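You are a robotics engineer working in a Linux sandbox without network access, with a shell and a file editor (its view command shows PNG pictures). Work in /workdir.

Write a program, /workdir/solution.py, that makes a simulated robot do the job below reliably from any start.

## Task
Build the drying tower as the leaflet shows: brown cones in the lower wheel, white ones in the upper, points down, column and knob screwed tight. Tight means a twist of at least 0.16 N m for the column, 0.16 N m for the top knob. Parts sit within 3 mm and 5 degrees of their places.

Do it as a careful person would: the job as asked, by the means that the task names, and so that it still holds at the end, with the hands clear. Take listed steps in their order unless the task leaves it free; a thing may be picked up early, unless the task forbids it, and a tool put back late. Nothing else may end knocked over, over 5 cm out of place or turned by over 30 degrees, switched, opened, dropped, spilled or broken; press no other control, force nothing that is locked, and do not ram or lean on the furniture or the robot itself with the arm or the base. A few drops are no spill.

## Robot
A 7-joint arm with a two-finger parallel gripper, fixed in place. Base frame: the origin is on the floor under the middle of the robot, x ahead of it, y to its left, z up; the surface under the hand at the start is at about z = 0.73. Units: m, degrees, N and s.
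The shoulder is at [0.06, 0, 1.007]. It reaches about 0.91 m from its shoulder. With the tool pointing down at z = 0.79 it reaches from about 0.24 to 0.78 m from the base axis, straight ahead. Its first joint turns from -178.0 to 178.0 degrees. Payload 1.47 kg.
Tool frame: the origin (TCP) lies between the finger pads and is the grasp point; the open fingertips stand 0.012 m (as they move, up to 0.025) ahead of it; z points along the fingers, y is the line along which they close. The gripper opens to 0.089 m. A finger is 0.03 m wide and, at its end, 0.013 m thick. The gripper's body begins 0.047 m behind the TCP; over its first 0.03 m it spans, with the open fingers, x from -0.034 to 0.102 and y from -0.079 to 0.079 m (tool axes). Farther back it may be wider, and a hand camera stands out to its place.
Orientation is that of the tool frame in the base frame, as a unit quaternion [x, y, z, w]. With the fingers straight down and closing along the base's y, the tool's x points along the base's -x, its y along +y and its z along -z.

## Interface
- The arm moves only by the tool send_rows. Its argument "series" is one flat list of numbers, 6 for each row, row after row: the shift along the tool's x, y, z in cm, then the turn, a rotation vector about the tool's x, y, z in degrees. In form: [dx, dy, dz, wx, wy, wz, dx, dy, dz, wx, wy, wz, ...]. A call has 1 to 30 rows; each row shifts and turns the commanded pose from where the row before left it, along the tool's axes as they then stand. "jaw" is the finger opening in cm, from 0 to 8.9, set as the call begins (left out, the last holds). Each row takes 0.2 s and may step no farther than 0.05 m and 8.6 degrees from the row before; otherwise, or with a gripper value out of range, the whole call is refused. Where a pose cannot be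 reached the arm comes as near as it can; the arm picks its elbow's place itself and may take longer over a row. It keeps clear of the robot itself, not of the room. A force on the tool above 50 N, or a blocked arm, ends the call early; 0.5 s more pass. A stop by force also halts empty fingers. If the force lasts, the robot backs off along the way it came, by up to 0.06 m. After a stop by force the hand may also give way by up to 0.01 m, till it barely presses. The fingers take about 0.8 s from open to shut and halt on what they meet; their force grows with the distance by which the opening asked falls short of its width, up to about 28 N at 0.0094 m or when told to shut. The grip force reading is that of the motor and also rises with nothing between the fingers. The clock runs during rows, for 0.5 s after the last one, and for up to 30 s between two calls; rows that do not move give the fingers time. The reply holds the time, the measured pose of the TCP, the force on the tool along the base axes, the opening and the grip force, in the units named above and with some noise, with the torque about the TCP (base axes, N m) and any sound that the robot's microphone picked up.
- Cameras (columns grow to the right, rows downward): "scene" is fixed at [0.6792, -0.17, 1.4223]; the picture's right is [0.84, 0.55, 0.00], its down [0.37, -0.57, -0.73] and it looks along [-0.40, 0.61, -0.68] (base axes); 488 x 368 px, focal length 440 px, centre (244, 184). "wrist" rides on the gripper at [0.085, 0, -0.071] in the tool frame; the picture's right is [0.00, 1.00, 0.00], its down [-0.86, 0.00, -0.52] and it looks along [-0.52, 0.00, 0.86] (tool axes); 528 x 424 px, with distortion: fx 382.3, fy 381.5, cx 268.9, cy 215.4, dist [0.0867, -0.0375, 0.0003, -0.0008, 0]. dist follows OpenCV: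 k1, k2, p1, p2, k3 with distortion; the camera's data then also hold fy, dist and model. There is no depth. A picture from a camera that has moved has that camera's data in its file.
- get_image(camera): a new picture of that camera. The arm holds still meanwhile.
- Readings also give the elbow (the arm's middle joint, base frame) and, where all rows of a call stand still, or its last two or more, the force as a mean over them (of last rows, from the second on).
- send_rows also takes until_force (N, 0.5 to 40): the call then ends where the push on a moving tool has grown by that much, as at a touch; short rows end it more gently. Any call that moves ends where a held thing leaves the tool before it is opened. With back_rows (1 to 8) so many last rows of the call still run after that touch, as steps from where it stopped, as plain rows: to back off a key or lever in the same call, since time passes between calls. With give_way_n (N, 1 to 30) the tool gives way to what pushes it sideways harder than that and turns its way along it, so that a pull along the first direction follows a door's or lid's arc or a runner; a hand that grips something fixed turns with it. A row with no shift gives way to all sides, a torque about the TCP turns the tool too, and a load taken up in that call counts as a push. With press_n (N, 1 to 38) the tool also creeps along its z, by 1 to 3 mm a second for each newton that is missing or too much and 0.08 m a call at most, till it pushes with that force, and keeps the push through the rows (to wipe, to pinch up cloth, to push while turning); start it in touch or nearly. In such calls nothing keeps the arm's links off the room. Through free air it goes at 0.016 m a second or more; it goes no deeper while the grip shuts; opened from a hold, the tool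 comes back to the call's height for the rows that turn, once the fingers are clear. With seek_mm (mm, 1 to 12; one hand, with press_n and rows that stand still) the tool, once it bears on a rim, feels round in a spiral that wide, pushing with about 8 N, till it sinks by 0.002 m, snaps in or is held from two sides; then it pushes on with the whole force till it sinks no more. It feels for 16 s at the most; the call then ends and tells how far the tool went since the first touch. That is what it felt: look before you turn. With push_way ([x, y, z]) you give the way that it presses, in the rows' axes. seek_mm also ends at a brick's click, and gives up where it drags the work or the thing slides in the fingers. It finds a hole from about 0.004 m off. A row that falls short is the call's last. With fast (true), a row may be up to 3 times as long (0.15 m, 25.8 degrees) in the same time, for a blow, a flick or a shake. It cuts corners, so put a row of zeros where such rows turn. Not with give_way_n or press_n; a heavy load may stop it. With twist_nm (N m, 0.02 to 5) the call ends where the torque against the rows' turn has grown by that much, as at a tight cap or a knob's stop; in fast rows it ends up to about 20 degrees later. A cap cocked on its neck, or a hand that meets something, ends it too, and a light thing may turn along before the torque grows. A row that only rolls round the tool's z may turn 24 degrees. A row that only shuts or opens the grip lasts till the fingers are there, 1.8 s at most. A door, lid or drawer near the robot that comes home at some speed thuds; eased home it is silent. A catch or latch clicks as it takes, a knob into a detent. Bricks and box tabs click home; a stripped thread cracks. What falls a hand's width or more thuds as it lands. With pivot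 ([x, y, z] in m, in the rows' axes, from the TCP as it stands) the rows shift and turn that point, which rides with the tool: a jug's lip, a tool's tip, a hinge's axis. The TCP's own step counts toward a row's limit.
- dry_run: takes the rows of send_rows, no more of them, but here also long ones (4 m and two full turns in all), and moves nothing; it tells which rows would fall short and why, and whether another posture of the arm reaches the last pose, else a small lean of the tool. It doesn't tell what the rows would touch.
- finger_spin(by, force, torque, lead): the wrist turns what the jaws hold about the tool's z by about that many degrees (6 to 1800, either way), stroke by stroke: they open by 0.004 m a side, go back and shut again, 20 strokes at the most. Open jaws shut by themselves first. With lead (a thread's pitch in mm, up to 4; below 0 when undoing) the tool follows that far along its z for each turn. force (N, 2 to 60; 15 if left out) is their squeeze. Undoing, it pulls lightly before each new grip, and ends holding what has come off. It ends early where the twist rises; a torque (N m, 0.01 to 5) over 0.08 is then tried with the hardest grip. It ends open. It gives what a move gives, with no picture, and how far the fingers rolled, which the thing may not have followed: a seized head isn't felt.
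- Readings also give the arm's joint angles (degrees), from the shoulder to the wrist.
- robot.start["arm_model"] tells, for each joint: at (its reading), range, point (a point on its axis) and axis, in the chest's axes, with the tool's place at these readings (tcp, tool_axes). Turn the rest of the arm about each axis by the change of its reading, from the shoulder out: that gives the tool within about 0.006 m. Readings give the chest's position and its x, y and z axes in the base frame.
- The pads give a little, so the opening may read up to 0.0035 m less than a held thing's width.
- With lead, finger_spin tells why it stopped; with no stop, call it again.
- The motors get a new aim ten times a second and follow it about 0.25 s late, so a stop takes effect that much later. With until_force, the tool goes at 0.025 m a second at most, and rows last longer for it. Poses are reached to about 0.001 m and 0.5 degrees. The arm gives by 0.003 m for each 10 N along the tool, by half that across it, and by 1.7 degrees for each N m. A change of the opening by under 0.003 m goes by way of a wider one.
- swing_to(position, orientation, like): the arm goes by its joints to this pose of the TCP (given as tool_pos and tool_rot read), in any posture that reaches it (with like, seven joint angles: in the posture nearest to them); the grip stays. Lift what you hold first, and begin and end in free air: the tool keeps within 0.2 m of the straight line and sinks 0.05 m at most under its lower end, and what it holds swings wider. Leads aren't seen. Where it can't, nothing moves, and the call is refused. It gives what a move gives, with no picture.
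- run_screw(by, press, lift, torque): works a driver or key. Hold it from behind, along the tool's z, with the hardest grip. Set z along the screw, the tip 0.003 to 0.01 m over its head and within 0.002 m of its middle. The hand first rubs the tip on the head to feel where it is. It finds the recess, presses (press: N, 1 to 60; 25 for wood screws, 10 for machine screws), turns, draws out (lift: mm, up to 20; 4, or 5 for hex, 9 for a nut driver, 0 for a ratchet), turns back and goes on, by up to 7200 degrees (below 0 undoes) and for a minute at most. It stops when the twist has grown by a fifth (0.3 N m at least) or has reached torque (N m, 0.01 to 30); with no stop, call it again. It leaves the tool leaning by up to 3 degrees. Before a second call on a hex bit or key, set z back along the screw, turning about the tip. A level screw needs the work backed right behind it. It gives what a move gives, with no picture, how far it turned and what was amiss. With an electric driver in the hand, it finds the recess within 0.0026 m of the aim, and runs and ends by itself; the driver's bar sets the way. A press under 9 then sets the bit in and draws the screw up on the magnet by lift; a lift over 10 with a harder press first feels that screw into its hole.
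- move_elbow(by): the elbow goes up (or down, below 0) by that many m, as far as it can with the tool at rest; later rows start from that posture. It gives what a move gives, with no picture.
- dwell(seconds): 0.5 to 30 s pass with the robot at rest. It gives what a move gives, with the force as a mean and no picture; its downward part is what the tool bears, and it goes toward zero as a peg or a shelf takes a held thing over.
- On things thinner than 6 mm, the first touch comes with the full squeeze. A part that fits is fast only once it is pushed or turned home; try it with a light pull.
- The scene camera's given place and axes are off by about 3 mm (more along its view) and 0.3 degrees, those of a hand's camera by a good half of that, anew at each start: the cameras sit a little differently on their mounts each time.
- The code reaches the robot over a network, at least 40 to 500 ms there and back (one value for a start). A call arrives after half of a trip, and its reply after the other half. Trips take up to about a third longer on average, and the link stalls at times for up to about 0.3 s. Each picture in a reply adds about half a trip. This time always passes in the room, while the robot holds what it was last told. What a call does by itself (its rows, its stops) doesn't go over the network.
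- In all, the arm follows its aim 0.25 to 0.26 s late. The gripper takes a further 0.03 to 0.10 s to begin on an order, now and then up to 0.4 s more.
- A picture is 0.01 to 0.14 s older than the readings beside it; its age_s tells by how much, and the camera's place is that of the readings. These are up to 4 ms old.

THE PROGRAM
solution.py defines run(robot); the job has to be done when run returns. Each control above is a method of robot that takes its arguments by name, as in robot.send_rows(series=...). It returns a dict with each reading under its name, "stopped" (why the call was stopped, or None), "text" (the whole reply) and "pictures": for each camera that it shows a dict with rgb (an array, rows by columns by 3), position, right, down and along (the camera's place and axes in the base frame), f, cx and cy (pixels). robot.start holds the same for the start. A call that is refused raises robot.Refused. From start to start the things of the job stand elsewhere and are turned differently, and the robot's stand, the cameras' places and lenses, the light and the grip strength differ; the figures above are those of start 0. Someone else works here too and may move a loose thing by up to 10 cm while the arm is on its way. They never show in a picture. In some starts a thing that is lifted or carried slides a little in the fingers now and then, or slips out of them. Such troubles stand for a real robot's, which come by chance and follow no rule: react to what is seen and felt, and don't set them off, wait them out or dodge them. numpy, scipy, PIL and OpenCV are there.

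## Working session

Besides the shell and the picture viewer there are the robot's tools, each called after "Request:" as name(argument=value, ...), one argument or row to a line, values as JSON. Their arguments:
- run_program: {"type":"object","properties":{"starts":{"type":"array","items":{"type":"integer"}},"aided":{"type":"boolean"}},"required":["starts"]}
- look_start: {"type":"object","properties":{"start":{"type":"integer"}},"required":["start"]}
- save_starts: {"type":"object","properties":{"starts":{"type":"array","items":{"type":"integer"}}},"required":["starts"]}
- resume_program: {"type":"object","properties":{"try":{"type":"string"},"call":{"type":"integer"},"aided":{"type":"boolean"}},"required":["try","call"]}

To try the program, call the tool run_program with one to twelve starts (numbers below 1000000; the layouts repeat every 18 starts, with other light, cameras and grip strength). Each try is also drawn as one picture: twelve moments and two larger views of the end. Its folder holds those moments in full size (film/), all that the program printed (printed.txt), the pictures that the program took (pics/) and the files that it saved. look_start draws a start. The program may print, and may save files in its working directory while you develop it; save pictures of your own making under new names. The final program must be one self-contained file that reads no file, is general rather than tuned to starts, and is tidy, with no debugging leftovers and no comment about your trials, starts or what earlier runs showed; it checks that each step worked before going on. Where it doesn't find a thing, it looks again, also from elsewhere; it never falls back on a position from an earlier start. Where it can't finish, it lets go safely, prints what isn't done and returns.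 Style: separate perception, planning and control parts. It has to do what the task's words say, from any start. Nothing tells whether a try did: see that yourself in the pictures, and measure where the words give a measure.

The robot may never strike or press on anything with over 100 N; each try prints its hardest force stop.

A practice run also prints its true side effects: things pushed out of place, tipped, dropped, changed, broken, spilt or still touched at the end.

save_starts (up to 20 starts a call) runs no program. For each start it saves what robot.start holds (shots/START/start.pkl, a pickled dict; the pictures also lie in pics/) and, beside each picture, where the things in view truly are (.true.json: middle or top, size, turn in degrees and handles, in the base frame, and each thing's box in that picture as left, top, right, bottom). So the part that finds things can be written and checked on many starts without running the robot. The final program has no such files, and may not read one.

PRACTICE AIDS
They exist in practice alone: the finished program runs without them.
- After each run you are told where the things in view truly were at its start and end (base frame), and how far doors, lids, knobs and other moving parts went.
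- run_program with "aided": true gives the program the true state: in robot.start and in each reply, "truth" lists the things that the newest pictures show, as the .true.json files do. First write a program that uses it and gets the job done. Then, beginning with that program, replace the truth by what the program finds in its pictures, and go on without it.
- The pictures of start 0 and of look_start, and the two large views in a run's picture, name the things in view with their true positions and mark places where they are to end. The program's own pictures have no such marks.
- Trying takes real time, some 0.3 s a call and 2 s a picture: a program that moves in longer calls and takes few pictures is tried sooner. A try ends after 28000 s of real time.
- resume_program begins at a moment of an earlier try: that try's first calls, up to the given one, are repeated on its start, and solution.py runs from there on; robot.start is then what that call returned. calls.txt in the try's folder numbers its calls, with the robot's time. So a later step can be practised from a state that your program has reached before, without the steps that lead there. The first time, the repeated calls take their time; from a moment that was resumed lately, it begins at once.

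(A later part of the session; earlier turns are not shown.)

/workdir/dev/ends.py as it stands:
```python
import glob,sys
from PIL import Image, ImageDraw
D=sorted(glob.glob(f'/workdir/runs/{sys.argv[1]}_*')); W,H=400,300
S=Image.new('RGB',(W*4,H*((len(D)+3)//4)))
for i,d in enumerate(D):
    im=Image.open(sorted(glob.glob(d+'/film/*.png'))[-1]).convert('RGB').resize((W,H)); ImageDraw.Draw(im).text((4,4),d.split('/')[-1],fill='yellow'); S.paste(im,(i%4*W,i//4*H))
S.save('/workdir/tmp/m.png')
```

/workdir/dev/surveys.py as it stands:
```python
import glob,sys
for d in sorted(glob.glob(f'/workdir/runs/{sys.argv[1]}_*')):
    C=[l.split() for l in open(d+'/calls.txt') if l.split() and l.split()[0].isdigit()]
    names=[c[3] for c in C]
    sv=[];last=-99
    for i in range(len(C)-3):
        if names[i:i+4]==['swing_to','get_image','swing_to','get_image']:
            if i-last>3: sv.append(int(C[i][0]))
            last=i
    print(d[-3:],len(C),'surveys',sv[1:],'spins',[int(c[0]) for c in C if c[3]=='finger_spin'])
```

Request:
run_program(
  starts=[320,321,322,323,324,325,326,327,328,329,330,331],
)

```text
start 320: the program ran to its end; ended at 1178 s after 472 calls; force stops 0; side effects: none; picture: runs/055_start320/film.png
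truly, at the start (base frame, m): tower foot middle [0.342, 0.452, 0.765], turned -46.0 degrees; cone wheel middle [0.16, 0.562, 0.75], turned -135.0 degrees; cone wheel middle [0.376, 0.672, 0.75], turned 37.0 degrees; brown cone middle [0.479, 0.396, 0.78], turned -58.0 degrees; brown cone middle [0.499, 0.364, 0.78], turned -58.0 degrees; brown cone middle [0.519, 0.331, 0.78], turned -58.0 degrees; brown cone middle [0.539, 0.299, 0.78], turned -58.0 degrees; brown cone middle [0.559, 0.267, 0.78], turned -58.0 degrees; white cone middle [0.517, 0.42, 0.78], turned -58.0 degrees; white cone middle [0.537, 0.387, 0.78], turned -58.0 degrees; white cone middle [0.557, 0.355, 0.78], turned -58.0 degrees; white cone middle [0.577, 0.323, 0.78], turned -58.0 degrees; white cone middle [0.597, 0.291, 0.78], turned -58.0 degrees; column middle [0.248, 0.761, 0.786], turned -69.0 degrees; top knob middle [0.259, 0.374, 0.741], turned -125.0 degrees; carrying block middle [0.538, 0.343, 0.745], turned -58.0 degrees
truly, at the end (base frame, m): tower foot middle [0.342, 0.452, 0.765], turned -46.0 degrees; cone wheel middle [0.342, 0.451, 0.872], turned -164.0 degrees; cone wheel middle [0.342, 0.452, 0.77], turned -21.0 degrees; brown cone middle [0.317, 0.491, 0.795], turned 11.0 degrees; brown cone middle [0.298, 0.44, 0.795], turned -38.0 degrees; white cone middle [0.371, 0.488, 0.897], turned -43.0 degrees; white cone middle [0.341, 0.405, 0.897], turned -36.0 degrees; white cone middle [0.385, 0.435, 0.897], turned -36.0 degrees; white cone middle [0.317, 0.49, 0.897], turned -18.0 degrees; white cone middle [0.299, 0.439, 0.897], turned -20.0 degrees; top knob middle [0.342, 0.452, 0.904], turned 106.0 degrees; carrying block middle [0.538, 0.343, 0.745], turned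 -58.0 degrees
The drying tower is built.

start 321: the program ran to its end; ended at 1033 s after 426 calls; force stops 0; side effects: none; picture: runs/055_start321/film.png
truly, at the start (base frame, m): tower foot middle [0.297, 0.327, 0.765], turned -42.0 degrees; cone wheel middle [0.191, 0.466, 0.75], turned -89.0 degrees; cone wheel middle [0.3, 0.669, 0.75], turned 13.0 degrees; brown cone middle [0.41, 0.44, 0.78], turned -50.0 degrees; brown cone middle [0.434, 0.411, 0.78], turned -50.0 degrees; brown cone middle [0.459, 0.382, 0.78], turned -50.0 degrees; brown cone middle [0.483, 0.352, 0.78], turned -50.0 degrees; brown cone middle [0.508, 0.323, 0.78], turned -50.0 degrees; white cone middle [0.444, 0.469, 0.78], turned -50.0 degrees; white cone middle [0.469, 0.44, 0.78], turned -50.0 degrees; white cone middle [0.493, 0.411, 0.78], turned -50.0 degrees; white cone middle [0.518, 0.382, 0.78], turned -50.0 degrees; white cone middle [0.542, 0.352, 0.78], turned -50.0 degrees; column middle [0.11, 0.72, 0.786], turned -61.0 degrees; top knob middle [0.411, 0.574, 0.741], turned -59.0 degrees; carrying block middle [0.476, 0.396, 0.745], turned -50.0 degrees
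truly, at the end (base frame, m): tower foot middle [0.297, 0.327, 0.765], turned -42.0 degrees; cone wheel middle [0.298, 0.327, 0.872], turned -86.0 degrees; cone wheel middle [0.298, 0.327, 0.77], turned -18.0 degrees; brown cone middle [0.298, 0.281, 0.795], turned -22.0 degrees; brown cone middle [0.341, 0.313, 0.795], turned -132.0 degrees; white cone middle [0.322, 0.367, 0.897], turned -47.0 degrees; white cone middle [0.255, 0.31, 0.897], turned -64.0 degrees; white cone middle [0.301, 0.281, 0.897], turned -48.0 degrees; white cone middle [0.342, 0.317, 0.897], turned -41.0 degrees; white cone middle [0.268, 0.363, 0.897], turned -31.0 degrees; top knob middle [0.297, 0.327, 0.904], turned -100.0 degrees; carrying block middle [0.476, 0.396, 0.745], turned -50.0 degrees
The drying tower is built.

start 322: the program ran to its end; ended at 1156 s after 361 calls; force stops 0; side effects: none; picture: runs/055_start322/film.png
truly, at the start (base frame, m): tower foot middle [0.336, 0.023, 0.765], turned -173.0 degrees; cone wheel middle [0.411, 0.265, 0.75], turned 94.0 degrees; cone wheel middle [0.564, 0.319, 0.75], turned -7.0 degrees; brown cone middle [0.467, -0.055, 0.78], turned -88.0 degrees; brown cone middle [0.468, -0.093, 0.78], turned -88.0 degrees; brown cone middle [0.47, -0.131, 0.78], turned -88.0 degrees; brown cone middle [0.471, -0.169, 0.78], turned -88.0 degrees; brown cone middle [0.473, -0.207, 0.78], turned -88.0 degrees; white cone middle [0.512, -0.053, 0.78], turned -88.0 degrees; white cone middle [0.513, -0.091, 0.78], turned -88.0 degrees; white cone middle [0.515, -0.129, 0.78], turned -88.0 degrees; white cone middle [0.516, -0.167, 0.78], turned -88.0 degrees; white cone middle [0.518, -0.205, 0.78], turned -88.0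 degrees; column middle [0.337, 0.404, 0.786], turned -106.0 degrees; top knob middle [0.585, -0.034, 0.741], turned -31.0 degrees; carrying block middle [0.492, -0.13, 0.745], turned -88.0 degrees
truly, at the end (base frame, m): tower foot middle [0.336, 0.023, 0.765], turned -173.0 degrees; cone wheel middle [0.337, 0.023, 0.872], turned 85.0 degrees; cone wheel middle [0.336, 0.023, 0.77], turned -62.0 degrees; brown cone middle [0.296, 0.043, 0.795], turned -9.0 degrees; brown cone middle [0.305, -0.011, 0.795], turned -111.0 degrees; brown cone middle [0.358, -0.018, 0.795], turned -128.0 degrees; brown cone middle [0.382, 0.03, 0.795], turned 5.0 degrees; white cone middle [0.36, -0.017, 0.897], turned -70.0 degrees; white cone middle [0.307, -0.012, 0.897], turned -79.0 degrees; white cone middle [0.34, 0.069, 0.897], turned -78.0 degrees; white cone middle [0.294, 0.041, 0.897], turned -69.0 degrees; white cone middle [0.382, 0.033, 0.897], turned -57.0 degrees; column middle [0.336, 0.023, 0.847], turned -136.0 degrees; top knob middle [0.336, 0.023, 0.904], turned -80.0 degrees; carrying block middle [0.492, -0.13, 0.745], turned -88.0 degrees
The drying tower is built.

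start 323: the program ran to its end; ended at 903 s after 316 calls; force stops 0; side effects: none; picture: runs/055_start323/film.png
truly, at the start (base frame, m): tower foot middle [0.391, 0.458, 0.765], turned -128.0 degrees; cone wheel middle [0.205, 0.575, 0.75], turned 47.0 degrees; cone wheel middle [0.276, 0.745, 0.75], turned -120.0 degrees; brown cone middle [0.43, 0.275, 0.78], turned -39.0 degrees; brown cone middle [0.46, 0.251, 0.78], turned -39.0 degrees; brown cone middle [0.489, 0.227, 0.78], turned -39.0 degrees; brown cone middle [0.519, 0.204, 0.78], turned -39.0 degrees; brown cone middle [0.549, 0.18, 0.78], turned -39.0 degrees; white cone middle [0.458, 0.31, 0.78], turned -39.0 degrees; white cone middle [0.488, 0.286, 0.78], turned -39.0 degrees; white cone middle [0.517, 0.262, 0.78], turned -39.0 degrees; white cone middle [0.547, 0.239, 0.78], turned -39.0 degrees; white cone middle [0.577, 0.215, 0.78], turned -39.0 degrees; column middle [0.033, 0.66, 0.786], turned -79.0 degrees; top knob middle [0.43, 0.582, 0.741], turned -152.0 degrees
truly, at the end (base frame, m): tower foot middle [0.391, 0.458, 0.765], turned -128.0 degrees; cone wheel middle [0.39, 0.458, 0.872], turned 54.0 degrees; cone wheel middle [0.391, 0.458, 0.77], turned -162.0 degrees; brown cone middle [0.435, 0.444, 0.795], turned -71.0 degrees; brown cone middle [0.391, 0.412, 0.795], turned 14.0 degrees; white cone middle [0.39, 0.413, 0.897], turned 10.0 degrees; white cone middle [0.434, 0.444, 0.897], turned -4.0 degrees; white cone middle [0.363, 0.496, 0.897], turned -34.0 degrees; white cone middle [0.346, 0.444, 0.897], turned -11.0 degrees; white cone middle [0.418, 0.496, 0.897], turned 50.0 degrees; top knob middle [0.391, 0.458, 0.904], turned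 -166.0 degrees; carrying block middle [0.503, 0.245, 0.745], turned -39.0 degrees; leaflet middle [0.645, 0.709, 0.863], turned -40.0 degrees
The drying tower is built.

start 324: the program ran to its end; ended at 1133 s after 423 calls; force stops 0; side effects: none; picture: runs/055_start324/film.png
truly, at the start (base frame, m): tower foot middle [0.254, 0.35, 0.765], turned -80.0 degrees; cone wheel middle [0.414, 0.527, 0.75], turned -33.0 degrees; cone wheel middle [0.229, 0.634, 0.75], turned -43.0 degrees; brown cone middle [0.431, 0.297, 0.78], turned -41.0 degrees; brown cone middle [0.46, 0.272, 0.78], turned -41.0 degrees; brown cone middle [0.489, 0.248, 0.78], turned -41.0 degrees; brown cone middle [0.517, 0.223, 0.78], turned -41.0 degrees; brown cone middle [0.546, 0.198, 0.78], turned -41.0 degrees; white cone middle [0.46, 0.331, 0.78], turned -41.0 degrees; white cone middle [0.489, 0.307, 0.78], turned -41.0 degrees; white cone middle [0.518, 0.282, 0.78], turned -41.0 degrees; white cone middle [0.547, 0.257, 0.78], turned -41.0 degrees; white cone middle [0.576, 0.233, 0.78], turned -41.0 degrees; column middle [0.031, 0.634, 0.786], turned -31.0 degrees; top knob middle [0.163, 0.55, 0.741], turned -73.0 degrees; carrying block middle [0.503, 0.265, 0.745], turned -41.0 degrees
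truly, at the end (base frame, m): tower foot middle [0.254, 0.35, 0.765], turned -80.0 degrees; cone wheel middle [0.254, 0.35, 0.872], turned -77.0 degrees; cone wheel middle [0.254, 0.35, 0.77], turned -78.0 degrees; brown cone middle [0.22, 0.38, 0.795], turned 73.0 degrees; brown cone middle [0.272, 0.392, 0.795], turned -10.0 degrees; brown cone middle [0.264, 0.304, 0.795], turned 30.0 degrees; brown cone middle [0.215, 0.327, 0.795], turned -27.0 degrees; white cone middle [0.22, 0.38, 0.897], turned 11.0 degrees; white cone middle [0.264, 0.305, 0.897], turned -19.0 degrees; white cone middle [0.301, 0.346, 0.897], turned 67.0 degrees; white cone middle [0.215, 0.326, 0.897], turned -13.0 degrees; white cone middle [0.272, 0.393, 0.897], turned -3.0 degrees; column middle [0.254, 0.35, 0.847], turned -76.0 degrees; top knob middle [0.254, 0.35, 0.904], turned -85.0 degrees; carrying block middle [0.503, 0.264, 0.745], turned -40.0 degrees
The drying tower is built.

start 325: the program ran to its end; ended at 954 s after 374 calls; force stops 0; side effects: none; picture: runs/055_start325/film.png
truly, at the start (base frame, m): tower foot middle [0.422, 0.397, 0.765], turned 44.0 degrees; cone wheel middle [0.186, 0.464, 0.75], turned -124.0 degrees; cone wheel middle [0.23, 0.728, 0.75], turned 163.0 degrees; brown cone middle [0.507, 0.267, 0.78], turned -22.0 degrees; brown cone middle [0.542, 0.252, 0.78], turned -22.0 degrees; brown cone middle [0.578, 0.238, 0.78], turned -22.0 degrees; brown cone middle [0.613, 0.224, 0.78], turned -22.0 degrees; brown cone middle [0.648, 0.209, 0.78], turned -22.0 degrees; white cone middle [0.524, 0.308, 0.78], turned -22.0 degrees; white cone middle [0.559, 0.294, 0.78], turned -22.0 degrees; white cone middle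 [0.595, 0.28, 0.78], turned -22.0 degrees; white cone middle [0.63, 0.265, 0.78], turned -22.0 degrees; white cone middle [0.665, 0.251, 0.78], turned -22.0 degrees; column middle [0.287, 0.616, 0.786], turned -71.0 degrees; top knob middle [0.329, 0.248, 0.741], turned -8.0 degrees
truly, at the end (base frame, m): tower foot middle [0.422, 0.397, 0.765], turned 44.0 degrees; cone wheel middle [0.422, 0.397, 0.872], turned -170.0 degrees; cone wheel middle [0.422, 0.396, 0.77], turned 118.0 degrees; brown cone middle [0.463, 0.376, 0.795], turned -83.0 degrees; brown cone middle [0.416, 0.35, 0.795], turned -1.0 degrees; brown cone middle [0.454, 0.429, 0.795], turned -25.0 degrees; white cone middle [0.401, 0.437, 0.897], turned 21.0 degrees; white cone middle [0.416, 0.351, 0.897], turned -15.0 degrees; white cone middle [0.463, 0.377, 0.897], turned -2.0 degrees; white cone middle [0.377, 0.388, 0.897], turned 19.0 degrees; white cone middle [0.454, 0.429, 0.897], turned 48.0 degrees; top knob middle [0.422, 0.397, 0.904], turned 35.0 degrees; leaflet middle [0.593, 0.594, 0.863], turned -34.0 degrees; carrying block middle [0.586, 0.259, 0.745], turned -22.0 degrees
The drying tower is built.

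start 326: the program ran to its end; ended at 1235 s after 433 calls; force stops 0; side effects: none; picture: runs/055_start326/film.png
truly, at the start (base frame, m): tower foot middle [0.338, 0.488, 0.765], turned -110.0 degrees; cone wheel middle [0.08, 0.537, 0.75], turned -38.0 degrees; cone wheel middle [0.202, 0.658, 0.75], turned -136.0 degrees; brown cone middle [0.43, 0.361, 0.78], turned -59.0 degrees; brown cone middle [0.449, 0.328, 0.78], turned -59.0 degrees; brown cone middle [0.469, 0.295, 0.78], turned -59.0 degrees; brown cone middle [0.488, 0.263, 0.78], turned -59.0 degrees; brown cone middle [0.508, 0.23, 0.78], turned -59.0 degrees; white cone middle [0.468, 0.384, 0.78], turned -59.0 degrees; white cone middle [0.488, 0.351, 0.78], turned -59.0 degrees; white cone middle [0.507, 0.318, 0.78], turned -59.0 degrees; white cone middle [0.527, 0.286, 0.78], turned -59.0 degrees; white cone middle [0.546, 0.253, 0.78], turned -59.0 degrees; column middle [0.014, 0.742, 0.786], turned -34.0 degrees; top knob middle [0.42, 0.607, 0.741], turned 95.0 degrees
truly, at the end (base frame, m): tower foot middle [0.338, 0.488, 0.765], turned -110.0 degrees; cone wheel middle [0.339, 0.488, 0.872], turned -86.0 degrees; cone wheel middle [0.338, 0.488, 0.77], turned -155.0 degrees; brown cone middle [0.297, 0.469, 0.795], turned -77.0 degrees; brown cone middle [0.344, 0.442, 0.795], turned -22.0 degrees; brown cone middle [0.383, 0.479, 0.795], turned -75.0 degrees; white cone middle [0.363, 0.527, 0.897], turned -42.0 degrees; white cone middle [0.342, 0.442, 0.897], turned -45.0 degrees; white cone middle [0.384, 0.476, 0.897], turned -33.0 degrees; white cone middle [0.309, 0.523, 0.897], turned 10.0 degrees; white cone middle [0.296, 0.47, 0.897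], turned -134.0 degrees; top knob middle [0.338, 0.488, 0.904], turned 158.0 degrees; carrying block middle [0.488, 0.307, 0.745], turned -59.0 degrees; leaflet middle [0.492, 0.774, 0.863], turned -46.0 degrees
The drying tower is built.

start 327: the program ran to its end; ended at 1014 s after 383 calls; force stops 0; side effects: none; picture: runs/055_start327/film.png
truly, at the start (base frame, m): tower foot middle [0.138, 0.406, 0.765], turned 21.0 degrees; cone wheel middle [-0.03, 0.572, 0.75], turned -164.0 degrees; cone wheel middle [0.217, 0.752, 0.75], turned -132.0 degrees; brown cone middle [0.379, 0.39, 0.78], turned -61.0 degrees; brown cone middle [0.397, 0.356, 0.78], turned -61.0 degrees; brown cone middle [0.416, 0.323, 0.78], turned -61.0 degrees; brown cone middle [0.434, 0.29, 0.78], turned -61.0 degrees; brown cone middle [0.453, 0.256, 0.78], turned -61.0 degrees; white cone middle [0.418, 0.411, 0.78], turned -61.0 degrees; white cone middle [0.437, 0.378, 0.78], turned -61.0 degrees; white cone middle [0.455, 0.345, 0.78], turned -61.0 degrees; white cone middle [0.474, 0.311, 0.78], turned -61.0 degrees; white cone middle [0.492, 0.278, 0.78], turned -61.0 degrees; column middle [0.09, 0.639, 0.786], turned -30.0 degrees; top knob middle [0.202, 0.593, 0.741], turned -70.0 degrees; carrying block middle [0.435, 0.334, 0.745], turned -61.0 degrees
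truly, at the end (base frame, m): tower foot middle [0.138, 0.406, 0.765], turned 21.0 degrees; cone wheel middle [0.138, 0.406, 0.872], turned 156.0 degrees; cone wheel middle [0.138, 0.406, 0.77], turned 151.0 degrees; brown cone middle [0.147, 0.451, 0.795], turned -33.0 degrees; brown cone middle [0.104, 0.374, 0.795], turned -64.0 degrees; brown cone middle [0.098, 0.428, 0.795], turned -34.0 degrees; brown cone middle [0.185, 0.411, 0.795], turned -100.0 degrees; brown cone middle [0.157, 0.364, 0.795], turned 41.0 degrees; white cone middle [0.143, 0.452, 0.897], turned -162.0 degrees; white cone middle [0.161, 0.366, 0.897], turned -8.0 degrees; white cone middle [0.107, 0.371, 0.897], turned 53.0 degrees; white cone middle [0.096, 0.425, 0.897], turned -3.0 degrees; white cone middle [0.183, 0.415, 0.897], turned 29.0 degrees; column middle [0.138, 0.406, 0.847], turned -22.0 degrees; top knob middle [0.138, 0.406, 0.904], turned -60.0 degrees; carrying block middle [0.435, 0.334, 0.745], turned -61.0 degrees
The drying tower is built.

start 328: the program ran to its end; ended at 1012 s after 345 calls; force stops 0; side effects: none; picture: runs/055_start328/film.png
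truly, at the start (base frame, m): tower foot middle [0.441, 0.466, 0.765], turned 100.0 degrees; cone wheel middle [0.161, 0.589, 0.75], turned 156.0 degrees; cone wheel middle [0.349, 0.652, 0.75], turned 64.0 degrees; brown cone middle [0.53, 0.294, 0.78], turned -23.0 degrees; brown cone middle [0.565, 0.279, 0.78], turned -23.0 degrees; brown cone middle [0.6, 0.265, 0.78], turned -23.0 degrees; brown cone middle [0.635, 0.25, 0.78], turned -23.0 degrees; brown cone middle [0.67, 0.235, 0.78], turned -23.0 degrees; white cone middle [0.547, 0.336, 0.78], turned -23.0 degrees; white cone middle [0.582, 0.321, 0.78], turned -23.0 degrees; white cone middle [0.617, 0.306, 0.78], turned -23.0 degrees; white cone middle [0.652, 0.292, 0.78], turned -23.0 degrees; white cone middle [0.687, 0.277, 0.78], turned -23.0 degrees; column middle [0.147, 0.732, 0.786], turned -46.0 degrees; top knob middle [0.271, 0.533, 0.741], turned 119.0 degrees
truly, at the end (base frame, m): tower foot middle [0.441, 0.466, 0.765], turned 100.0 degrees; cone wheel middle [0.441, 0.466, 0.872], turned 122.0 degrees; cone wheel middle [0.441, 0.466, 0.77], turned 49.0 degrees; brown cone middle [0.484, 0.448, 0.795], turned -68.0 degrees; brown cone middle [0.437, 0.421, 0.795], turned 73.0 degrees; brown cone middle [0.396, 0.455, 0.795], turned 12.0 degrees; white cone middle [0.438, 0.42, 0.897], turned 1.0 degrees; white cone middle [0.483, 0.448, 0.897], turned -5.0 degrees; white cone middle [0.417, 0.505, 0.897], turned 27.0 degrees; white cone middle [0.397, 0.455, 0.897], turned 18.0 degrees; white cone middle [0.471, 0.501, 0.897], turned 48.0 degrees; top knob middle [0.441, 0.466, 0.904], turned 106.0 degrees; carrying block middle [0.608, 0.285, 0.745], turned -23.0 degrees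; leaflet middle [0.574, 0.773, 0.863], turned -58.0 degrees
The drying tower is built.

start 329: the program ran to its end; ended at 962 s after 371 calls; force stops 0; side effects: none; picture: runs/055_start329/film.png
truly, at the start (base frame, m): tower foot middle [0.284, 0.549, 0.765], turned -69.0 degrees; cone wheel middle [0.063, 0.5, 0.75], turned 110.0 degrees; cone wheel middle [0.117, 0.7, 0.75], turned 29.0 degrees; brown cone middle [0.335, 0.327, 0.78], turned -16.0 degrees; brown cone middle [0.372, 0.316, 0.78], turned -16.0 degrees; brown cone middle [0.408, 0.306, 0.78], turned -16.0 degrees; brown cone middle [0.445, 0.295, 0.78], turned -16.0 degrees; brown cone middle [0.481, 0.284, 0.78], turned -16.0 degrees; white cone middle [0.348, 0.37, 0.78], turned -16.0 degrees; white cone middle [0.385, 0.36, 0.78], turned -16.0 degrees; white cone middle [0.421, 0.349, 0.78], turned -16.0 degrees; white cone middle [0.458, 0.338, 0.78], turned -16.0 degrees; white cone middle [0.494, 0.328, 0.78], turned -16.0 degrees; carrying block middle [0.415, 0.327, 0.745], turned -16.0 degrees; leaflet middle [0.449, 0.735, 0.863], turned -53.0 degrees
truly, at the end (base frame, m): tower foot middle [0.284, 0.549, 0.765], turned -70.0 degrees; cone wheel middle [0.285, 0.549, 0.872], turned 71.0 degrees; cone wheel middle [0.285, 0.549, 0.77], turned -5.0 degrees; brown cone middle [0.295, 0.505, 0.795], turned 85.0 degrees; brown cone middle [0.246, 0.526, 0.795], turned 25.0 degrees; white cone middle [0.3, 0.593, 0.897], turned 18.0 degrees; white cone middle [0.331, 0.549, 0.897], turned 9.0 degrees; white cone middle [0.247, 0.523, 0.897], turned 60.0 degrees; white cone middle [0.247, 0.577, 0.897], turned -1.0 degrees; white cone middle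 [0.298, 0.505, 0.897], turned 16.0 degrees; top knob middle [0.284, 0.549, 0.904], turned 79.0 degrees; leaflet middle [0.449, 0.735, 0.863], turned -53.0 degrees; carrying block middle [0.415, 0.327, 0.745], turned -16.0 degrees
The drying tower is built.

start 330: the program ran to its end; ended at 1066 s after 426 calls; force stops 0; side effects: none; picture: runs/055_start330/film.png
truly, at the start (base frame, m): tower foot middle [0.386, 0.357, 0.765], turned 91.0 degrees; cone wheel middle [0.169, 0.493, 0.75], turned 136.0 degrees; cone wheel middle [0.3, 0.781, 0.75], turned 171.0 degrees; brown cone middle [0.591, 0.346, 0.78], turned -74.0 degrees; brown cone middle [0.601, 0.31, 0.78], turned -74.0 degrees; brown cone middle [0.612, 0.273, 0.78], turned -74.0 degrees; brown cone middle [0.622, 0.237, 0.78], turned -74.0 degrees; brown cone middle [0.632, 0.2, 0.78], turned -74.0 degrees; white cone middle [0.634, 0.359, 0.78], turned -74.0 degrees; white cone middle [0.645, 0.322, 0.78], turned -74.0 degrees; white cone middle [0.655, 0.286, 0.78], turned -74.0 degrees; white cone middle [0.665, 0.249, 0.78], turned -74.0 degrees; white cone middle [0.676, 0.213, 0.78], turned -74.0 degrees; column middle [0.089, 0.586, 0.786], turned -15.0 degrees; top knob middle [0.436, 0.521, 0.741], turned -65.0 degrees
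truly, at the end (base frame, m): tower foot middle [0.386, 0.357, 0.765], turned 91.0 degrees; cone wheel middle [0.386, 0.357, 0.872], turned 118.0 degrees; cone wheel middle [0.387, 0.357, 0.77], turned -169.0 degrees; brown cone middle [0.341, 0.349, 0.795], turned 16.0 degrees; brown cone middle [0.364, 0.397, 0.795], turned 1.0 degrees; white cone middle [0.418, 0.39, 0.897], turned -148.0 degrees; white cone middle [0.341, 0.349, 0.897], turned -42.0 degrees; white cone middle [0.365, 0.398, 0.897], turned -37.0 degrees; white cone middle [0.428, 0.337, 0.897], turned -48.0 degrees; white cone middle [0.38, 0.312, 0.897], turned -59.0 degrees; top knob middle [0.386, 0.357, 0.904], turned -110.0 degrees; carrying block middle [0.633, 0.279, 0.745], turned -74.0 degrees; leaflet middle [0.67, 0.566, 0.863], turned -39.0 degrees
The drying tower is built.

start 331: the program ran to its end; ended at 1122 s after 416 calls; force stops 0; side effects: none; picture: runs/055_start331/film.png
truly, at the start (base frame, m): tower foot middle [0.203, 0.311, 0.765], turned -74.0 degrees; cone wheel middle [0.079, 0.577, 0.75], turned -126.0 degrees; cone wheel middle [0.186, 0.679, 0.75], turned -133.0 degrees; brown cone middle [0.349, 0.417, 0.78], turned -22.0 degrees; brown cone middle [0.384, 0.403, 0.78], turned -22.0 degrees; brown cone middle [0.419, 0.389, 0.78], turned -22.0 degrees; brown cone middle [0.455, 0.375, 0.78], turned -22.0 degrees; brown cone middle [0.49, 0.361, 0.78], turned -22.0 degrees; white cone middle [0.365, 0.459, 0.78], turned -22.0 degrees; white cone middle [0.4, 0.445, 0.78], turned -22.0 degrees; white cone middle [0.436, 0.431, 0.78], turned -22.0 degrees; white cone middle [0.471, 0.417, 0.78], turned -22.0 degrees; white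 cone middle [0.506, 0.403, 0.78], turned -22.0 degrees; column middle [-0.086, 0.641, 0.786], turned -67.0 degrees; top knob middle [0.115, 0.43, 0.741], turned 38.0 degrees; carrying block middle [0.427, 0.41, 0.745], turned -22.0 degrees
truly, at the end (base frame, m): tower foot middle [0.203, 0.311, 0.765], turned -74.0 degrees; cone wheel middle [0.203, 0.311, 0.872], turned -148.0 degrees; cone wheel middle [0.203, 0.311, 0.77], turned 66.0 degrees; brown cone middle [0.168, 0.342, 0.795], turned 61.0 degrees; brown cone middle [0.163, 0.289, 0.795], turned -39.0 degrees; white cone middle [0.249, 0.309, 0.897], turned 15.0 degrees; white cone middle [0.214, 0.267, 0.897], turned 7.0 degrees; white cone middle [0.168, 0.341, 0.897], turned -18.0 degrees; white cone middle [0.164, 0.287, 0.897], turned -17.0 degrees; white cone middle [0.22, 0.354, 0.897], turned 63.0 degrees; top knob middle [0.203, 0.311, 0.904], turned 8.0 degrees; carrying block middle [0.427, 0.41, 0.745], turned -22.0 degrees
The drying tower is built.
```

```bash
cd /workdir && cmp solution.py dev/candidate_055.py && echo same && python dev/ends.py 055 && python dev/surveys.py 055 | head -100
```

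```text
same
320 472 surveys [49] spins [133, 137, 315, 320, 325]
321 426 surveys [] spins [76, 80, 271, 275, 280]
322 361 surveys [] spins [56, 60, 204, 208, 212]
323 316 surveys [] spins [55, 59, 197, 201]
324 423 surveys [311] spins [66, 71, 240, 245, 250]
325 374 surveys [] spins [53, 57, 243, 248, 253]
326 433 surveys [318] spins [66, 70, 227, 232, 237]
327 383 surveys [8] spins [61, 66, 231, 236, 241]
328 345 surveys [] spins [65, 69, 226, 230, 234]
329 371 surveys [] spins [58, 63, 231, 236, 241]
330 426 surveys [] spins [86, 91, 302, 306, 311]
331 416 surveys [43] spins [107, 112, 277, 281, 286]
```

View /workdir/tmp/m.png

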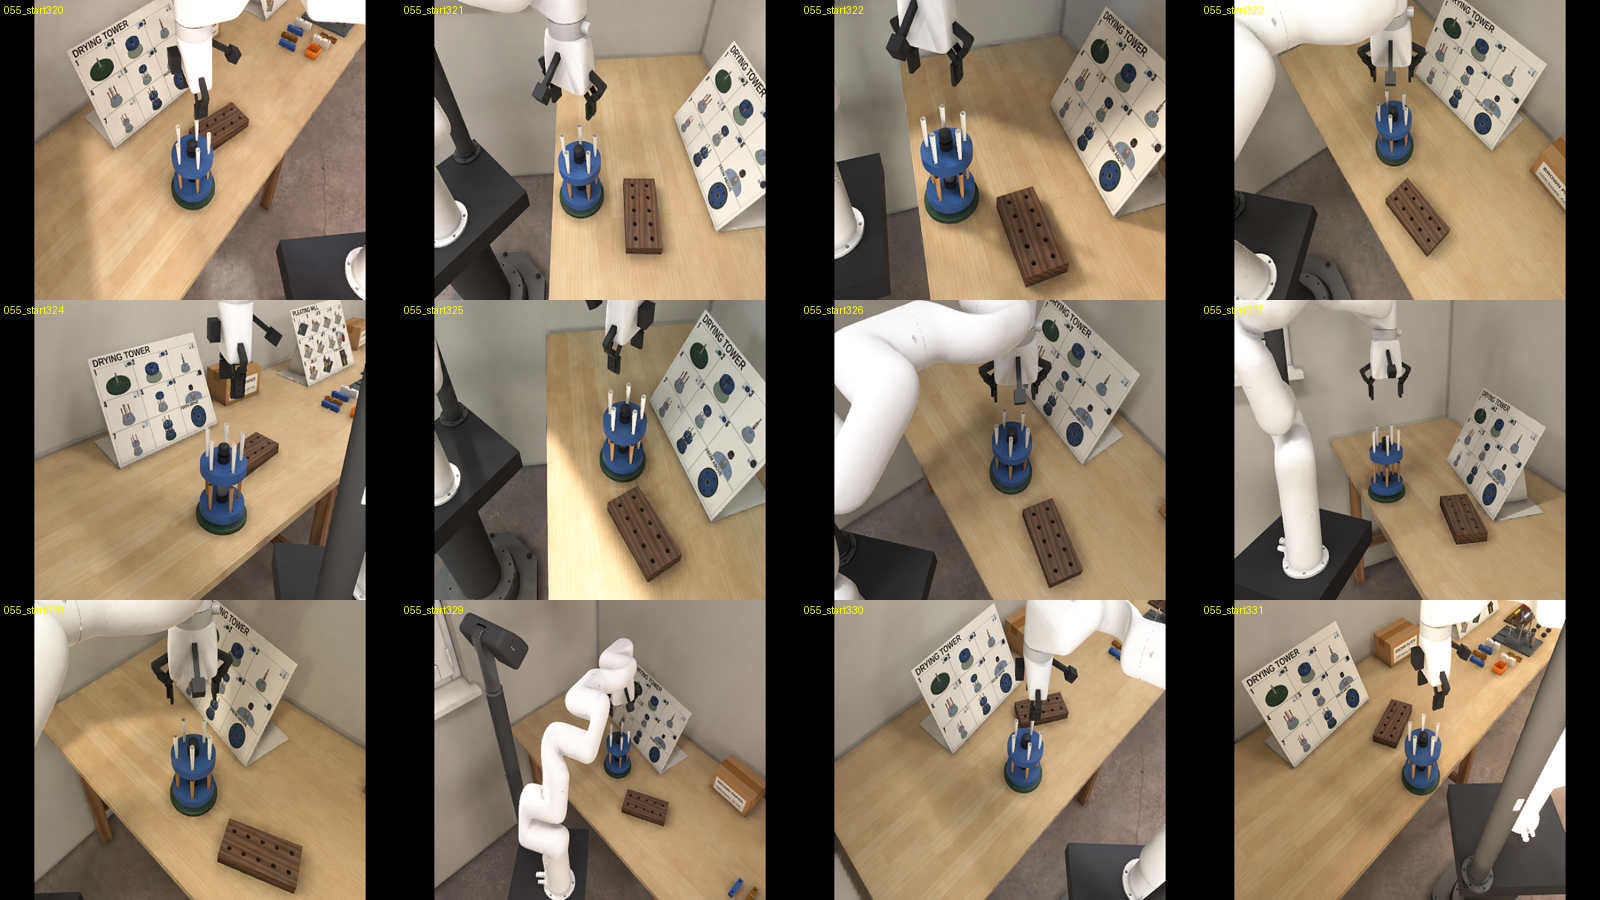

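```bash
cd /workdir && cat dev/surveys.py dev/around.py dev/ends.py; ls; ls dev; ls -d */055* 2>/dev/null; ls tries 2>/dev/null | tail -20
```

```text
import glob,sys
for d in sorted(glob.glob(f'/workdir/runs/{sys.argv[1]}_*')):
    C=[l.split() for l in open(d+'/calls.txt') if l.split() and l.split()[0].isdigit()]
    names=[c[3] for c in C]
    sv=[];last=-99
    for i in range(len(C)-3):
        if names[i:i+4]==['swing_to','get_image','swing_to','get_image']:
            if i-last>3: sv.append(int(C[i][0]))
            last=i
    print(d[-3:],len(C),'surveys',sv[1:],'spins',[int(c[0]) for c in C if c[3]=='finger_spin'])
"""around.py RUN START:CALL ... -> tmp/m.png with the wrist pictures just before each call and the first survey views after."""
import glob,sys
from PIL import Image, ImageDraw
W,H=330,265; rows=[]
for a in sys.argv[2:]:
    s,c=a.split(':'); c=int(c); d=f'/workdir/runs/{sys.argv[1]}_start{s}'
    C=[l.split() for l in open(d+'/calls.txt') if l.split() and l.split()[0].isdigit()]
    gi=[int(x[0]) for x in C if x[3]=='get_image']
    P=sorted(glob.glob(d+'/pics/*_wrist.png'))[1:]
    assert len(P)==len(gi),(len(P),len(gi))
    k=sum(g<c for g in gi)
    ks=[j for j in (k-3,k-2,k-1,k,k+1) if 0<=j<len(P)]
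    rows.append([(P[j],f'{s} call {gi[j]}') for j in ks])
    print(s,[ (x[0],x[1],x[3][:6]) for x in C if c-12<=int(x[0])<=c])
S=Image.new('RGB',(W*5,H*len(rows)))
for r,row in enumerate(rows):
    for i,(p,t) in enumerate(row):
        im=Image.open(p).convert('RGB').resize((W,H)); ImageDraw.Draw(im).text((4,4),t,fill='yellow'); S.paste(im,(i*W,r*H))
S.save('/workdir/tmp/m.png')
import glob,sys
from PIL import Image, ImageDraw
D=sorted(glob.glob(f'/workdir/runs/{sys.argv[1]}_*')); W,H=400,300
S=Image.new('RGB',(W*4,H*((len(D)+3)//4)))
for i,d in enumerate(D):
    im=Image.open(sorted(glob.glob(d+'/film/*.png'))[-1]).convert('RGB').resize((W,H)); ImageDraw.Draw(im).text((4,4),d.split('/')[-1],fill='yellow'); S.paste(im,(i%4*W,i//4*H))
S.save('/workdir/tmp/m.png')
__pycache__
build.sh
dev
dev.log
pics
runs
shots
solution.py
src
start0
tmp
around.py
base.py
candidate_038.py
candidate_048.py
candidate_055.py
clear.py
debug.py
drops.py
ed.py
edges.py
ends.py
exp1.py
exp2.py
exp3.py
exp4.py
exp5.py
fallback_033.py
fallback_039.py
fars.py
flips.py
main_data.py
mkstate.py
moves.py
short.sh
spy.py
src_039
src_043
src_048
src_055
state213.py
surveys.py
tights.py
verify.py
wdrops.py
runs/055_start320
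runs/055_start321
runs/055_start322
runs/055_start323
runs/055_start324
runs/055_start325
runs/055_start326
runs/055_start327
runs/055_start328
runs/055_start329
runs/055_start330
runs/055_start331
```

```bash
cd /workdir && python dev/around.py 055 320:49 324:311 326:318 327:8 331:43; for s in 320 321 322 324 326 330 331; do echo == $s; cat runs/055_start$s/printed.txt; done; cat dev/drops.py; head -5 runs/055_start320/calls.txt
```

```text
320 [('37', '79.7', 'move_e'), ('38', '80.5', 'swing_'), ('39', '86.4', 'send_r'), ('40', '86.5', 'get_im'), ('41', '88.5', 'send_r'), ('42', '92.7', 'send_r'), ('43', '92.9', 'get_im'), ('44', '94.4', 'send_r'), ('45', '95.9', 'send_r'), ('46', '102.1', 'send_r'), ('47', '105.0', 'send_r'), ('48', '106.6', 'send_r'), ('49', '108.8', 'swing_')]
324 [('299', '839.6', 'send_r'), ('300', '839.8', 'get_im'), ('301', '841.4', 'send_r'), ('302', '845.7', 'send_r'), ('303', '845.8', 'get_im'), ('304', '847.0', 'send_r'), ('305', '848.5', 'send_r'), ('306', '852.2', 'send_r'), ('307', '856.2', 'send_r'), ('308', '857.7', 'send_r'), ('309', '860.0', 'send_r'), ('310', '861.6', 'send_r'), ('311', '863.9', 'swing_')]
326 [('306', '912.1', 'send_r'), ('307', '912.4', 'get_im'), ('308', '914.1', 'send_r'), ('309', '918.5', 'send_r'), ('310', '918.8', 'get_im'), ('311', '920.3', 'send_r'), ('312', '921.9', 'send_r'), ('313', '925.5', 'send_r'), ('314', '929.4', 'send_r'), ('315', '930.7', 'send_r'), ('316', '933.1', 'send_r'), ('317', '934.9', 'send_r'), ('318', '937.0', 'swing_')]
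327 [('1', '1.6', 'send_r'), ('2', '2.4', 'send_r'), ('3', '5.9', 'swing_'), ('4', '6.0', 'get_im'), ('5', '8.1', 'swing_'), ('6', '8.2', 'get_im'), ('7', '12.7', 'send_r'), ('8', '14.6', 'swing_')]
331 [('31', '77.5', 'send_r'), ('32', '81.3', 'send_r'), ('33', '82.6', 'move_e'), ('34', '83.5', 'swing_'), ('35', '83.6', 'get_im'), ('36', '85.5', 'send_r'), ('37', '89.7', 'send_r'), ('38', '89.9', 'get_im'), ('39', '90.9', 'send_r'), ('40', '93.0', 'send_r'), ('41', '95.8', 'send_r'), ('42', '97.1', 'send_r'), ('43', '99.9', 'swing_')]
== 320
The drying tower is built.
== 321
The drying tower is built.
== 322
The drying tower is built.
== 324
The drying tower is built.
== 326
The drying tower is built.
== 330
The drying tower is built.
== 331
The drying tower is built.


def sabotage(B):
    import random
    rng = random.Random(int(abs(B.middle) * 1000) + int(SPY.start['pictures']['wrist']['rgb'].sum()) % 1000 + SEED)
    count = [0]; travel = Builder.travel; per = collections.Counter()
    def travel2(s, goal, opening=None):
        if not s.held or count[0] >= MAXDROPS or per[s.scene.tower.done] >= 1 or rng.random() > CHANCE[s.held.shape.name] or level_distance(goal.position, s.arm.tool.position) < 0.03:
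            return travel(s, goal, opening)
        count[0] += 1; per[s.scene.tower.done] += 1
        legs = s.planner.route(s.arm.aim, goal, s.arm.opening, s.held)
        way = [s.arm.aim] + [a for leg in legs for a in leg]
        way = [b for a, c in zip(way, way[1:]) for b in a.line_to(c, 0.036, 8.0) if np.linalg.norm(c.position - a.position) > 1e-4]
        k = rng.randrange(0, len(way))
        s.arm.send([a.pose for a in way[:k]] or [s.arm.commanded])
        log(f'  DROP {brief(s.carried)} at row {k}/{len(way)} tower {level_distance(s.carried.middle, s.scene.tower.position):.3f}')
        s.arm.width = None
        if rng.random() < KEEP: raise Setback('deliberate half slip')
        s.arm.jaw = HANDLES[s.held.shape].wide
        s.arm.send([a.pose for a in (way[k:k + 1] * 2)], jaw=HANDLES[s.held.shape].wide * 100)
        s.arm.call('dwell', s.arm.commanded, seconds=1.5)
        raise Setback('deliberate drop')
    Builder.travel = travel2
SEED, MAXDROPS, KEEP = 7, 3, .1
CHANCE = {"wheel": .1, "column": .4, "knob": .5, "brown cone": .15, "white cone": .2}
1 1.8 s send_rows
2 2.7 s send_rows
3 6.4 s swing_to
4 6.5 s get_image
5 8.8 s swing_to
```

View /workdir/tmp/m.png

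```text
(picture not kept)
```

```bash
cd /workdir && cmp solution.py dev/candidate_055.py && echo same && wc -l solution.py && grep -nE "open\(|pickle|truth|imwrite|\.save\(|start ?[0-9]+|trial|debug|TODO" solution.py | head -20; grep -n "print(" solution.py
```

```text
same
2578 solution.py
496:        trials = [nudged(start, (amounts + 0.01 * e) @ ways, pivot) for e in np.eye(len(ways))]
497:        rates = np.column_stack([np.concatenate([o.moved(p) for o in outlines]) / 0.01 for p in trials])
724:    trials = [wheel.spun(angle) for angle in range(0, int(HOLE_STEP), 3)]
725:    middles = np.array([trial.pose.apply(WHEEL_HOLES) for trial in trials]).reshape(-1, 3)
726:    oddness, count = np.zeros(len(trials)), np.zeros(len(trials))
728:        seen = in_sight(view, middles, others).reshape(len(trials), -1)
735:    return trials[int(np.argmax(oddness / (count + 1)))]
768:    trials = [Body(body.shape, body.pose.shifted(body.pose.axis * body.shape.height * share))
770:    return max(trials, key=lambda trial: fit(views, trial, SLIDE * 0.05, others, reaches=(2,))[1])
791:    trials = [search(views, top, ways, size, others) for ways, size in ((SLIDE_AND_SPIN[2:], 0.6), (SLIDE, extent))]
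792:    top, share = max((fit(views, trial, SLIDE_AND_SPIN, others) for trial in trials), key=lambda result: result[1])
875:    trials = [replace(tower, position=place) if tower else Tower(place)
878:    for trial in [tower] * bool(tower) + trials:
879:        trial, share = follow_tower(table.views, trial, [], 0.8)
881:            best = (share, trial)
966:            trial_middles = (middles[:, None] + steps[..., :1] * axes[:, None] * self.shape.height / 4
968:            trial_axes = unit(axes[:, None] + 0.12 * steps[..., 4:])
969:            values = self.support(trial_middles, trial_axes, doubt)
970:            middles, axes = (trials[rows, values.argmax(axis=1)] for trials in (trial_middles, trial_axes))
2576:        print(f"Not finished, because {setback}. Not mounted: {', '.join(s.shape.name for s in left) or 'nothing'}.")
2578:        print("The drying tower is built.")
```

```bash
cd /workdir && cat dev/tights.py | head -40; echo ----; cat dev/verify.py | head -60; echo ----; ls runs/055_start321; grep -n "finger_spin\|twist_nm" solution.py; sed -n '2440,2578p' solution.py
```

```text
SEED = 1
def sabotage(B):
    import random
    rng = random.Random(int(abs(B.middle) * 1000) + int(SPY.start['pictures']['wrist']['rgb'].sum()) % 1000 + SEED)
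    when = {rng.choice([2, 4, 6]), 8, rng.choice([9, 11, 13])} | ({1} if rng.random() < .5 else set())
    mount, push = Builder.mount, Builder.push
    def push2(s, p):
        log(f'  PUSH {brief(p.body)} {brief(p.aim)} turn={wrap(p.aim.side - bearing(p.shift)):.0f} way-axis={wrap(bearing(p.shift) - bearing(p.body.pose.axis)):.0f} L={np.linalg.norm(p.shift):.2f}')
        n = len(s.failed)
        try: return push(s, p)
        finally: log('  PUSHED', 'stopped' if len(s.failed) > n else 'free')
    Builder.push = push2
    def mount2(s, step):
        if s.scene.tower.done not in when: return mount(s, step)
        when.remove(s.scene.tower.done); sh = step.shape
        P = s.planner; block = next(b for b in s.scene.loose if b.shape is BLOCK)
        for _ in range(300):
            foot = rng.random() < .55; a = rng.random() * 360
            if foot: n = heading(a); wall = s.scene.tower.position + .07 * n; off = .085
            else:
                k = rng.choice([0, 1, 1, 2, 3, 3]); n = heading(block.pose.yaw + 90 * k); t = np.cross(UP, n)
                wall = block.position + n * BLOCK.half[k % 2] + t * rng.uniform(-.6, .6) * BLOCK.half[1 - k % 2]; off = .05
            t = np.cross(UP, n) * rng.choice([-1, 1]); spot = wall + off * n
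            lean = 0 if sh is KNOB else 30
            base = spot - t * (0 if sh is KNOB else sh.height / 2)
            if s.scene.surroundings.room_at(spot) < .07 or not .36 < reach_of(spot) < .7 or min(b.distance(spot + .008 * UP) for b in s.scene.bodies) < .045: continue
            pose = Body.along(sh, np.zeros(3), np.cos(np.radians(lean)) * UP + np.sin(np.radians(lean)) * t).pose
            seat = Seat(Pose(at_height(base, TABLE + .003 + (.007 if sh is COLUMN else 0)), pose.rotation))
            _, aim, _ = P.best_placing(s.held, [seat], s.arm.aim.roll)
            if aim: break
        else:
            return mount(s, step)
        s.travel(aim.raised(.015)); s.arm.move(aim); s.release(); s.arm.call('dwell', s.arm.commanded, seconds=1.5)
        log(f'  DROP {sh.name} for {"foot" if foot else "block"} a={wrap(bearing(n) - azimuth(wall)):.0f}')
        if s.look_for(Body.along(sh, spot + .01 * UP, t if lean else UP)):
            body = s.scene.loose[-1]; rest = s.planner.without(body); tgt = s.scene.tower.bodies[0] if foot else block
            way = unit(at_height(tgt.position - body.middle, 0)) if foot else -n
            skin = body.pose.apply(sh.skin)
----
"""Final state of each try of a run against the places, from the newest truth that any look recorded."""
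import glob,pickle,sys,numpy as np
for d in sorted(glob.glob(f'/workdir/runs/{sys.argv[1]}_*')):
    try: L=pickle.load(open(d+'/looks.pkl','rb'))
    except Exception: continue
    K={}
    for l in L[-5:]:
        for t in l['truth'] or []:
            T=K.setdefault(t['name'],[]); T[:]=[x for x in T if np.linalg.norm(np.subtract(x['centre'],t['centre']))>.012]+[t]
    if 'tower foot' not in K: print(d,'no foot'); continue
    f=np.array(K['tower foot'][0]['centre']); s=''
    for n,r in (('cone wheel',0),('column',0),('top knob',0),('brown cone',.046),('white cone',.046)):
        T=K.get(n,[])
        if T: s+=f" | {n[:6]} {len(T)} off {max(abs(np.hypot(*(t['centre']-f)[:2])-r) for t in T)*1e3:.1f} z {sorted({t['centre'][2] for t in T})} tilt {max(t['tilt'] for t in T)}"
    print(d.split('/')[-1][4:],s)
----
calls.txt
film
film.png
pics
printed.txt
solution.py
2029:        self.call("finger_spin", by=angle, force=15, torque=torque, lead=float(np.sign(angle)) * 1.25)
        """Lowers the held cone into its hole, and taps round for it after a miss. Tells whether it went in."""
        for offset in [np.zeros(3), *circle(0.0022, 0.0, 3)]:
            high = self.lower(replace(seat, pose=seat.pose.shifted(offset)), side, 0.0, 2.5)
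            if abs(high - step.entry) > 0.004:
                return -0.005 < high < step.rest
            self.arm.move(self.arm.aim.raised(0.005))
        return False

    def put_on_stud(self, step, seat, side):
        """Lowers the held part onto its stud, and feels round for it after a miss. Tells whether it went on.

        A wheel that catches on its way down is first pushed on, for the search would drag the tower along.
        """
        self.lower(seat, side, 0.0, 4)
        for _ in range(2):
            if step.rest < self.height_over(seat) < step.entry - 0.005:
                self.arm.feel(-(self.height_over(seat) + 0.005) * UP, 5)
            if step.rest < self.height_over(seat) < step.entry + 0.006 and self.arm.seek(0.005) and step.torque:
                return True
        return -0.005 < self.height_over(seat) < step.rest + 0.0006

    def screw(self, step):
        """Turns the held part down its thread until it is tight, and lets go."""
        self.lost_at, self.held = self.carried.middle, None
        for _ in range(5):
            tight, gone = self.arm.spin(1800, step.torque)
            self.arm.grip(HANDLES[step.shape].wide)
            self.arm.move(Aim(at_height(self.scene.tower.position, self.arm.tool.position[2])))
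            self.arm.settle()
            if tight or gone:
                break
        self.arm.move(self.arm.aim.raised(0.07))
        if not tight:
            raise Setback(f"the {step.shape.name} did not come tight")

    def choose_seat(self, step):
        """The best hole for the held part, its seat, and the aim that puts the part there."""
        seats = tower_seats(self.scene.tower, self.scene.loose)
        _, aim, seat = self.planner.best_placing(self.held, seats.values(), self.arm.aim.roll)
        if aim is None:
            raise Setback(f"the {step.shape.name} cannot reach its place")
        return next(hole for hole in seats if seats[hole] is seat), seat, aim

    def bring(self, step):
        """Brings the held part to the tower and into its hole or onto its stud. Returns the hole.

        If the wheel below has turned since it was last seen, the seat is chosen anew.
        """
        hole, seat, aim = self.choose_seat(step)
        with self.trying(aim):
            for _ in range(3):
                self.travel(aim.raised(step.entry + self.HOVER))
                self.confirm_tower()
                expected, seat = seat, tower_seat(self.scene.tower, hole)
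                if level_distance(seat.pose.position, expected.pose.position) > 0.008:
                    hole, seat, aim = self.choose_seat(step)
                    continue
                aim = min(placings(self.held, seat), key=lambda other: abs(wrap(other.side - aim.side)))
                if (self.insert_cone if step.shape in CONES else self.put_on_stud)(step, seat, aim.side):
                    return hole
                self.arm.move(self.arm.aim.raised(step.entry + self.HOVER - self.height_over(seat)))
            raise Setback(f"the {step.shape.name} does not go into its place")

    def mount(self, step):
        """Fits the held part to the tower, and checks that it sits there."""
        hole = None if is_engaged(self.carried, self.scene.tower) else self.bring(step)
        before = tower = self.scene.tower
        if step.shape is WHEEL:
            tower = tower.turned(tower.done > 0, self.carried.pose.yaw)
        if step.torque:
            self.screw(step)
        else:
            self.release()
        self.scene.tower = replace(tower, holes=(*tower.holes, hole))
        if not self.sits([self.arm.look()]) and not self.sits(self.inspect(self.scene.tower.bodies[-1].middle)):
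            self.scene.tower = before
            raise Setback(f"the {step.shape.name} does not sit in its place")

    def sits(self, views):
        """Whether the views show the part mounted last in its place."""
        self.check_tower(views)
        return in_place(views, self.scene.tower.bodies[-1], self.scene.bodies)

    def check_cones(self):
        """Looks from four sides whether the cones of the uppermost wheel are all still in their places."""
        views = self.inspect(self.scene.tower.disc.middle)
        self.check_tower(views)
        gone = [cone for cone in self.scene.tower.cones if not in_place(views, cone, self.scene.bodies)]
        if gone:
            self.lost_at, self.scene.tower = gone[0].middle, self.scene.tower.without(*gone)
            raise Setback(f"a {gone[0].shape.name} is out of its place")

    # ---- The whole job

    def recover(self):
        """Frees the hand and finds everything anew."""
        self.free_hand()
        self.unwind()
        self.take_stock()

    def build(self):
        """Works through the leaflet. Returns the last setback if the job had to be given up."""
        setbacks, setback, unsure = collections.Counter(), None, True
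        while max(setbacks.values(), default=0) < self.PATIENCE:
            try:
                if unsure:
                    self.recover()
                unsure = False
                if self.scene.tower.done == len(STEPS):
                    return self.check_cones()
                step = STEPS[self.scene.tower.done]
                self.fetch(step)
                self.mount(step)
            except Setback as error:
                setback, unsure = error, True
                setbacks[self.scene.tower and self.scene.tower.done, str(error)] += 1
        return setback

    def withdraw(self):
        """Lets go of what is still held, as low as possible, and takes the hand clear."""
        with contextlib.suppress(Setback):
            self.free_hand()
        with contextlib.suppress(Setback):
            if self.held:
                self.arm.feel((TABLE - self.arm.tool.position[2]) * UP, 3)
                self.release()
        with contextlib.suppress(Setback):
            self.rise(1.05)


def run(robot):
    builder = Builder(robot)
    setback = builder.build()
    builder.withdraw()
    if setback:
        left = STEPS[builder.scene.tower.done if builder.scene.tower else 0:]
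        print(f"Not finished, because {setback}. Not mounted: {', '.join(s.shape.name for s in left) or 'nothing'}.")
    else:
        print("The drying tower is built.")
```

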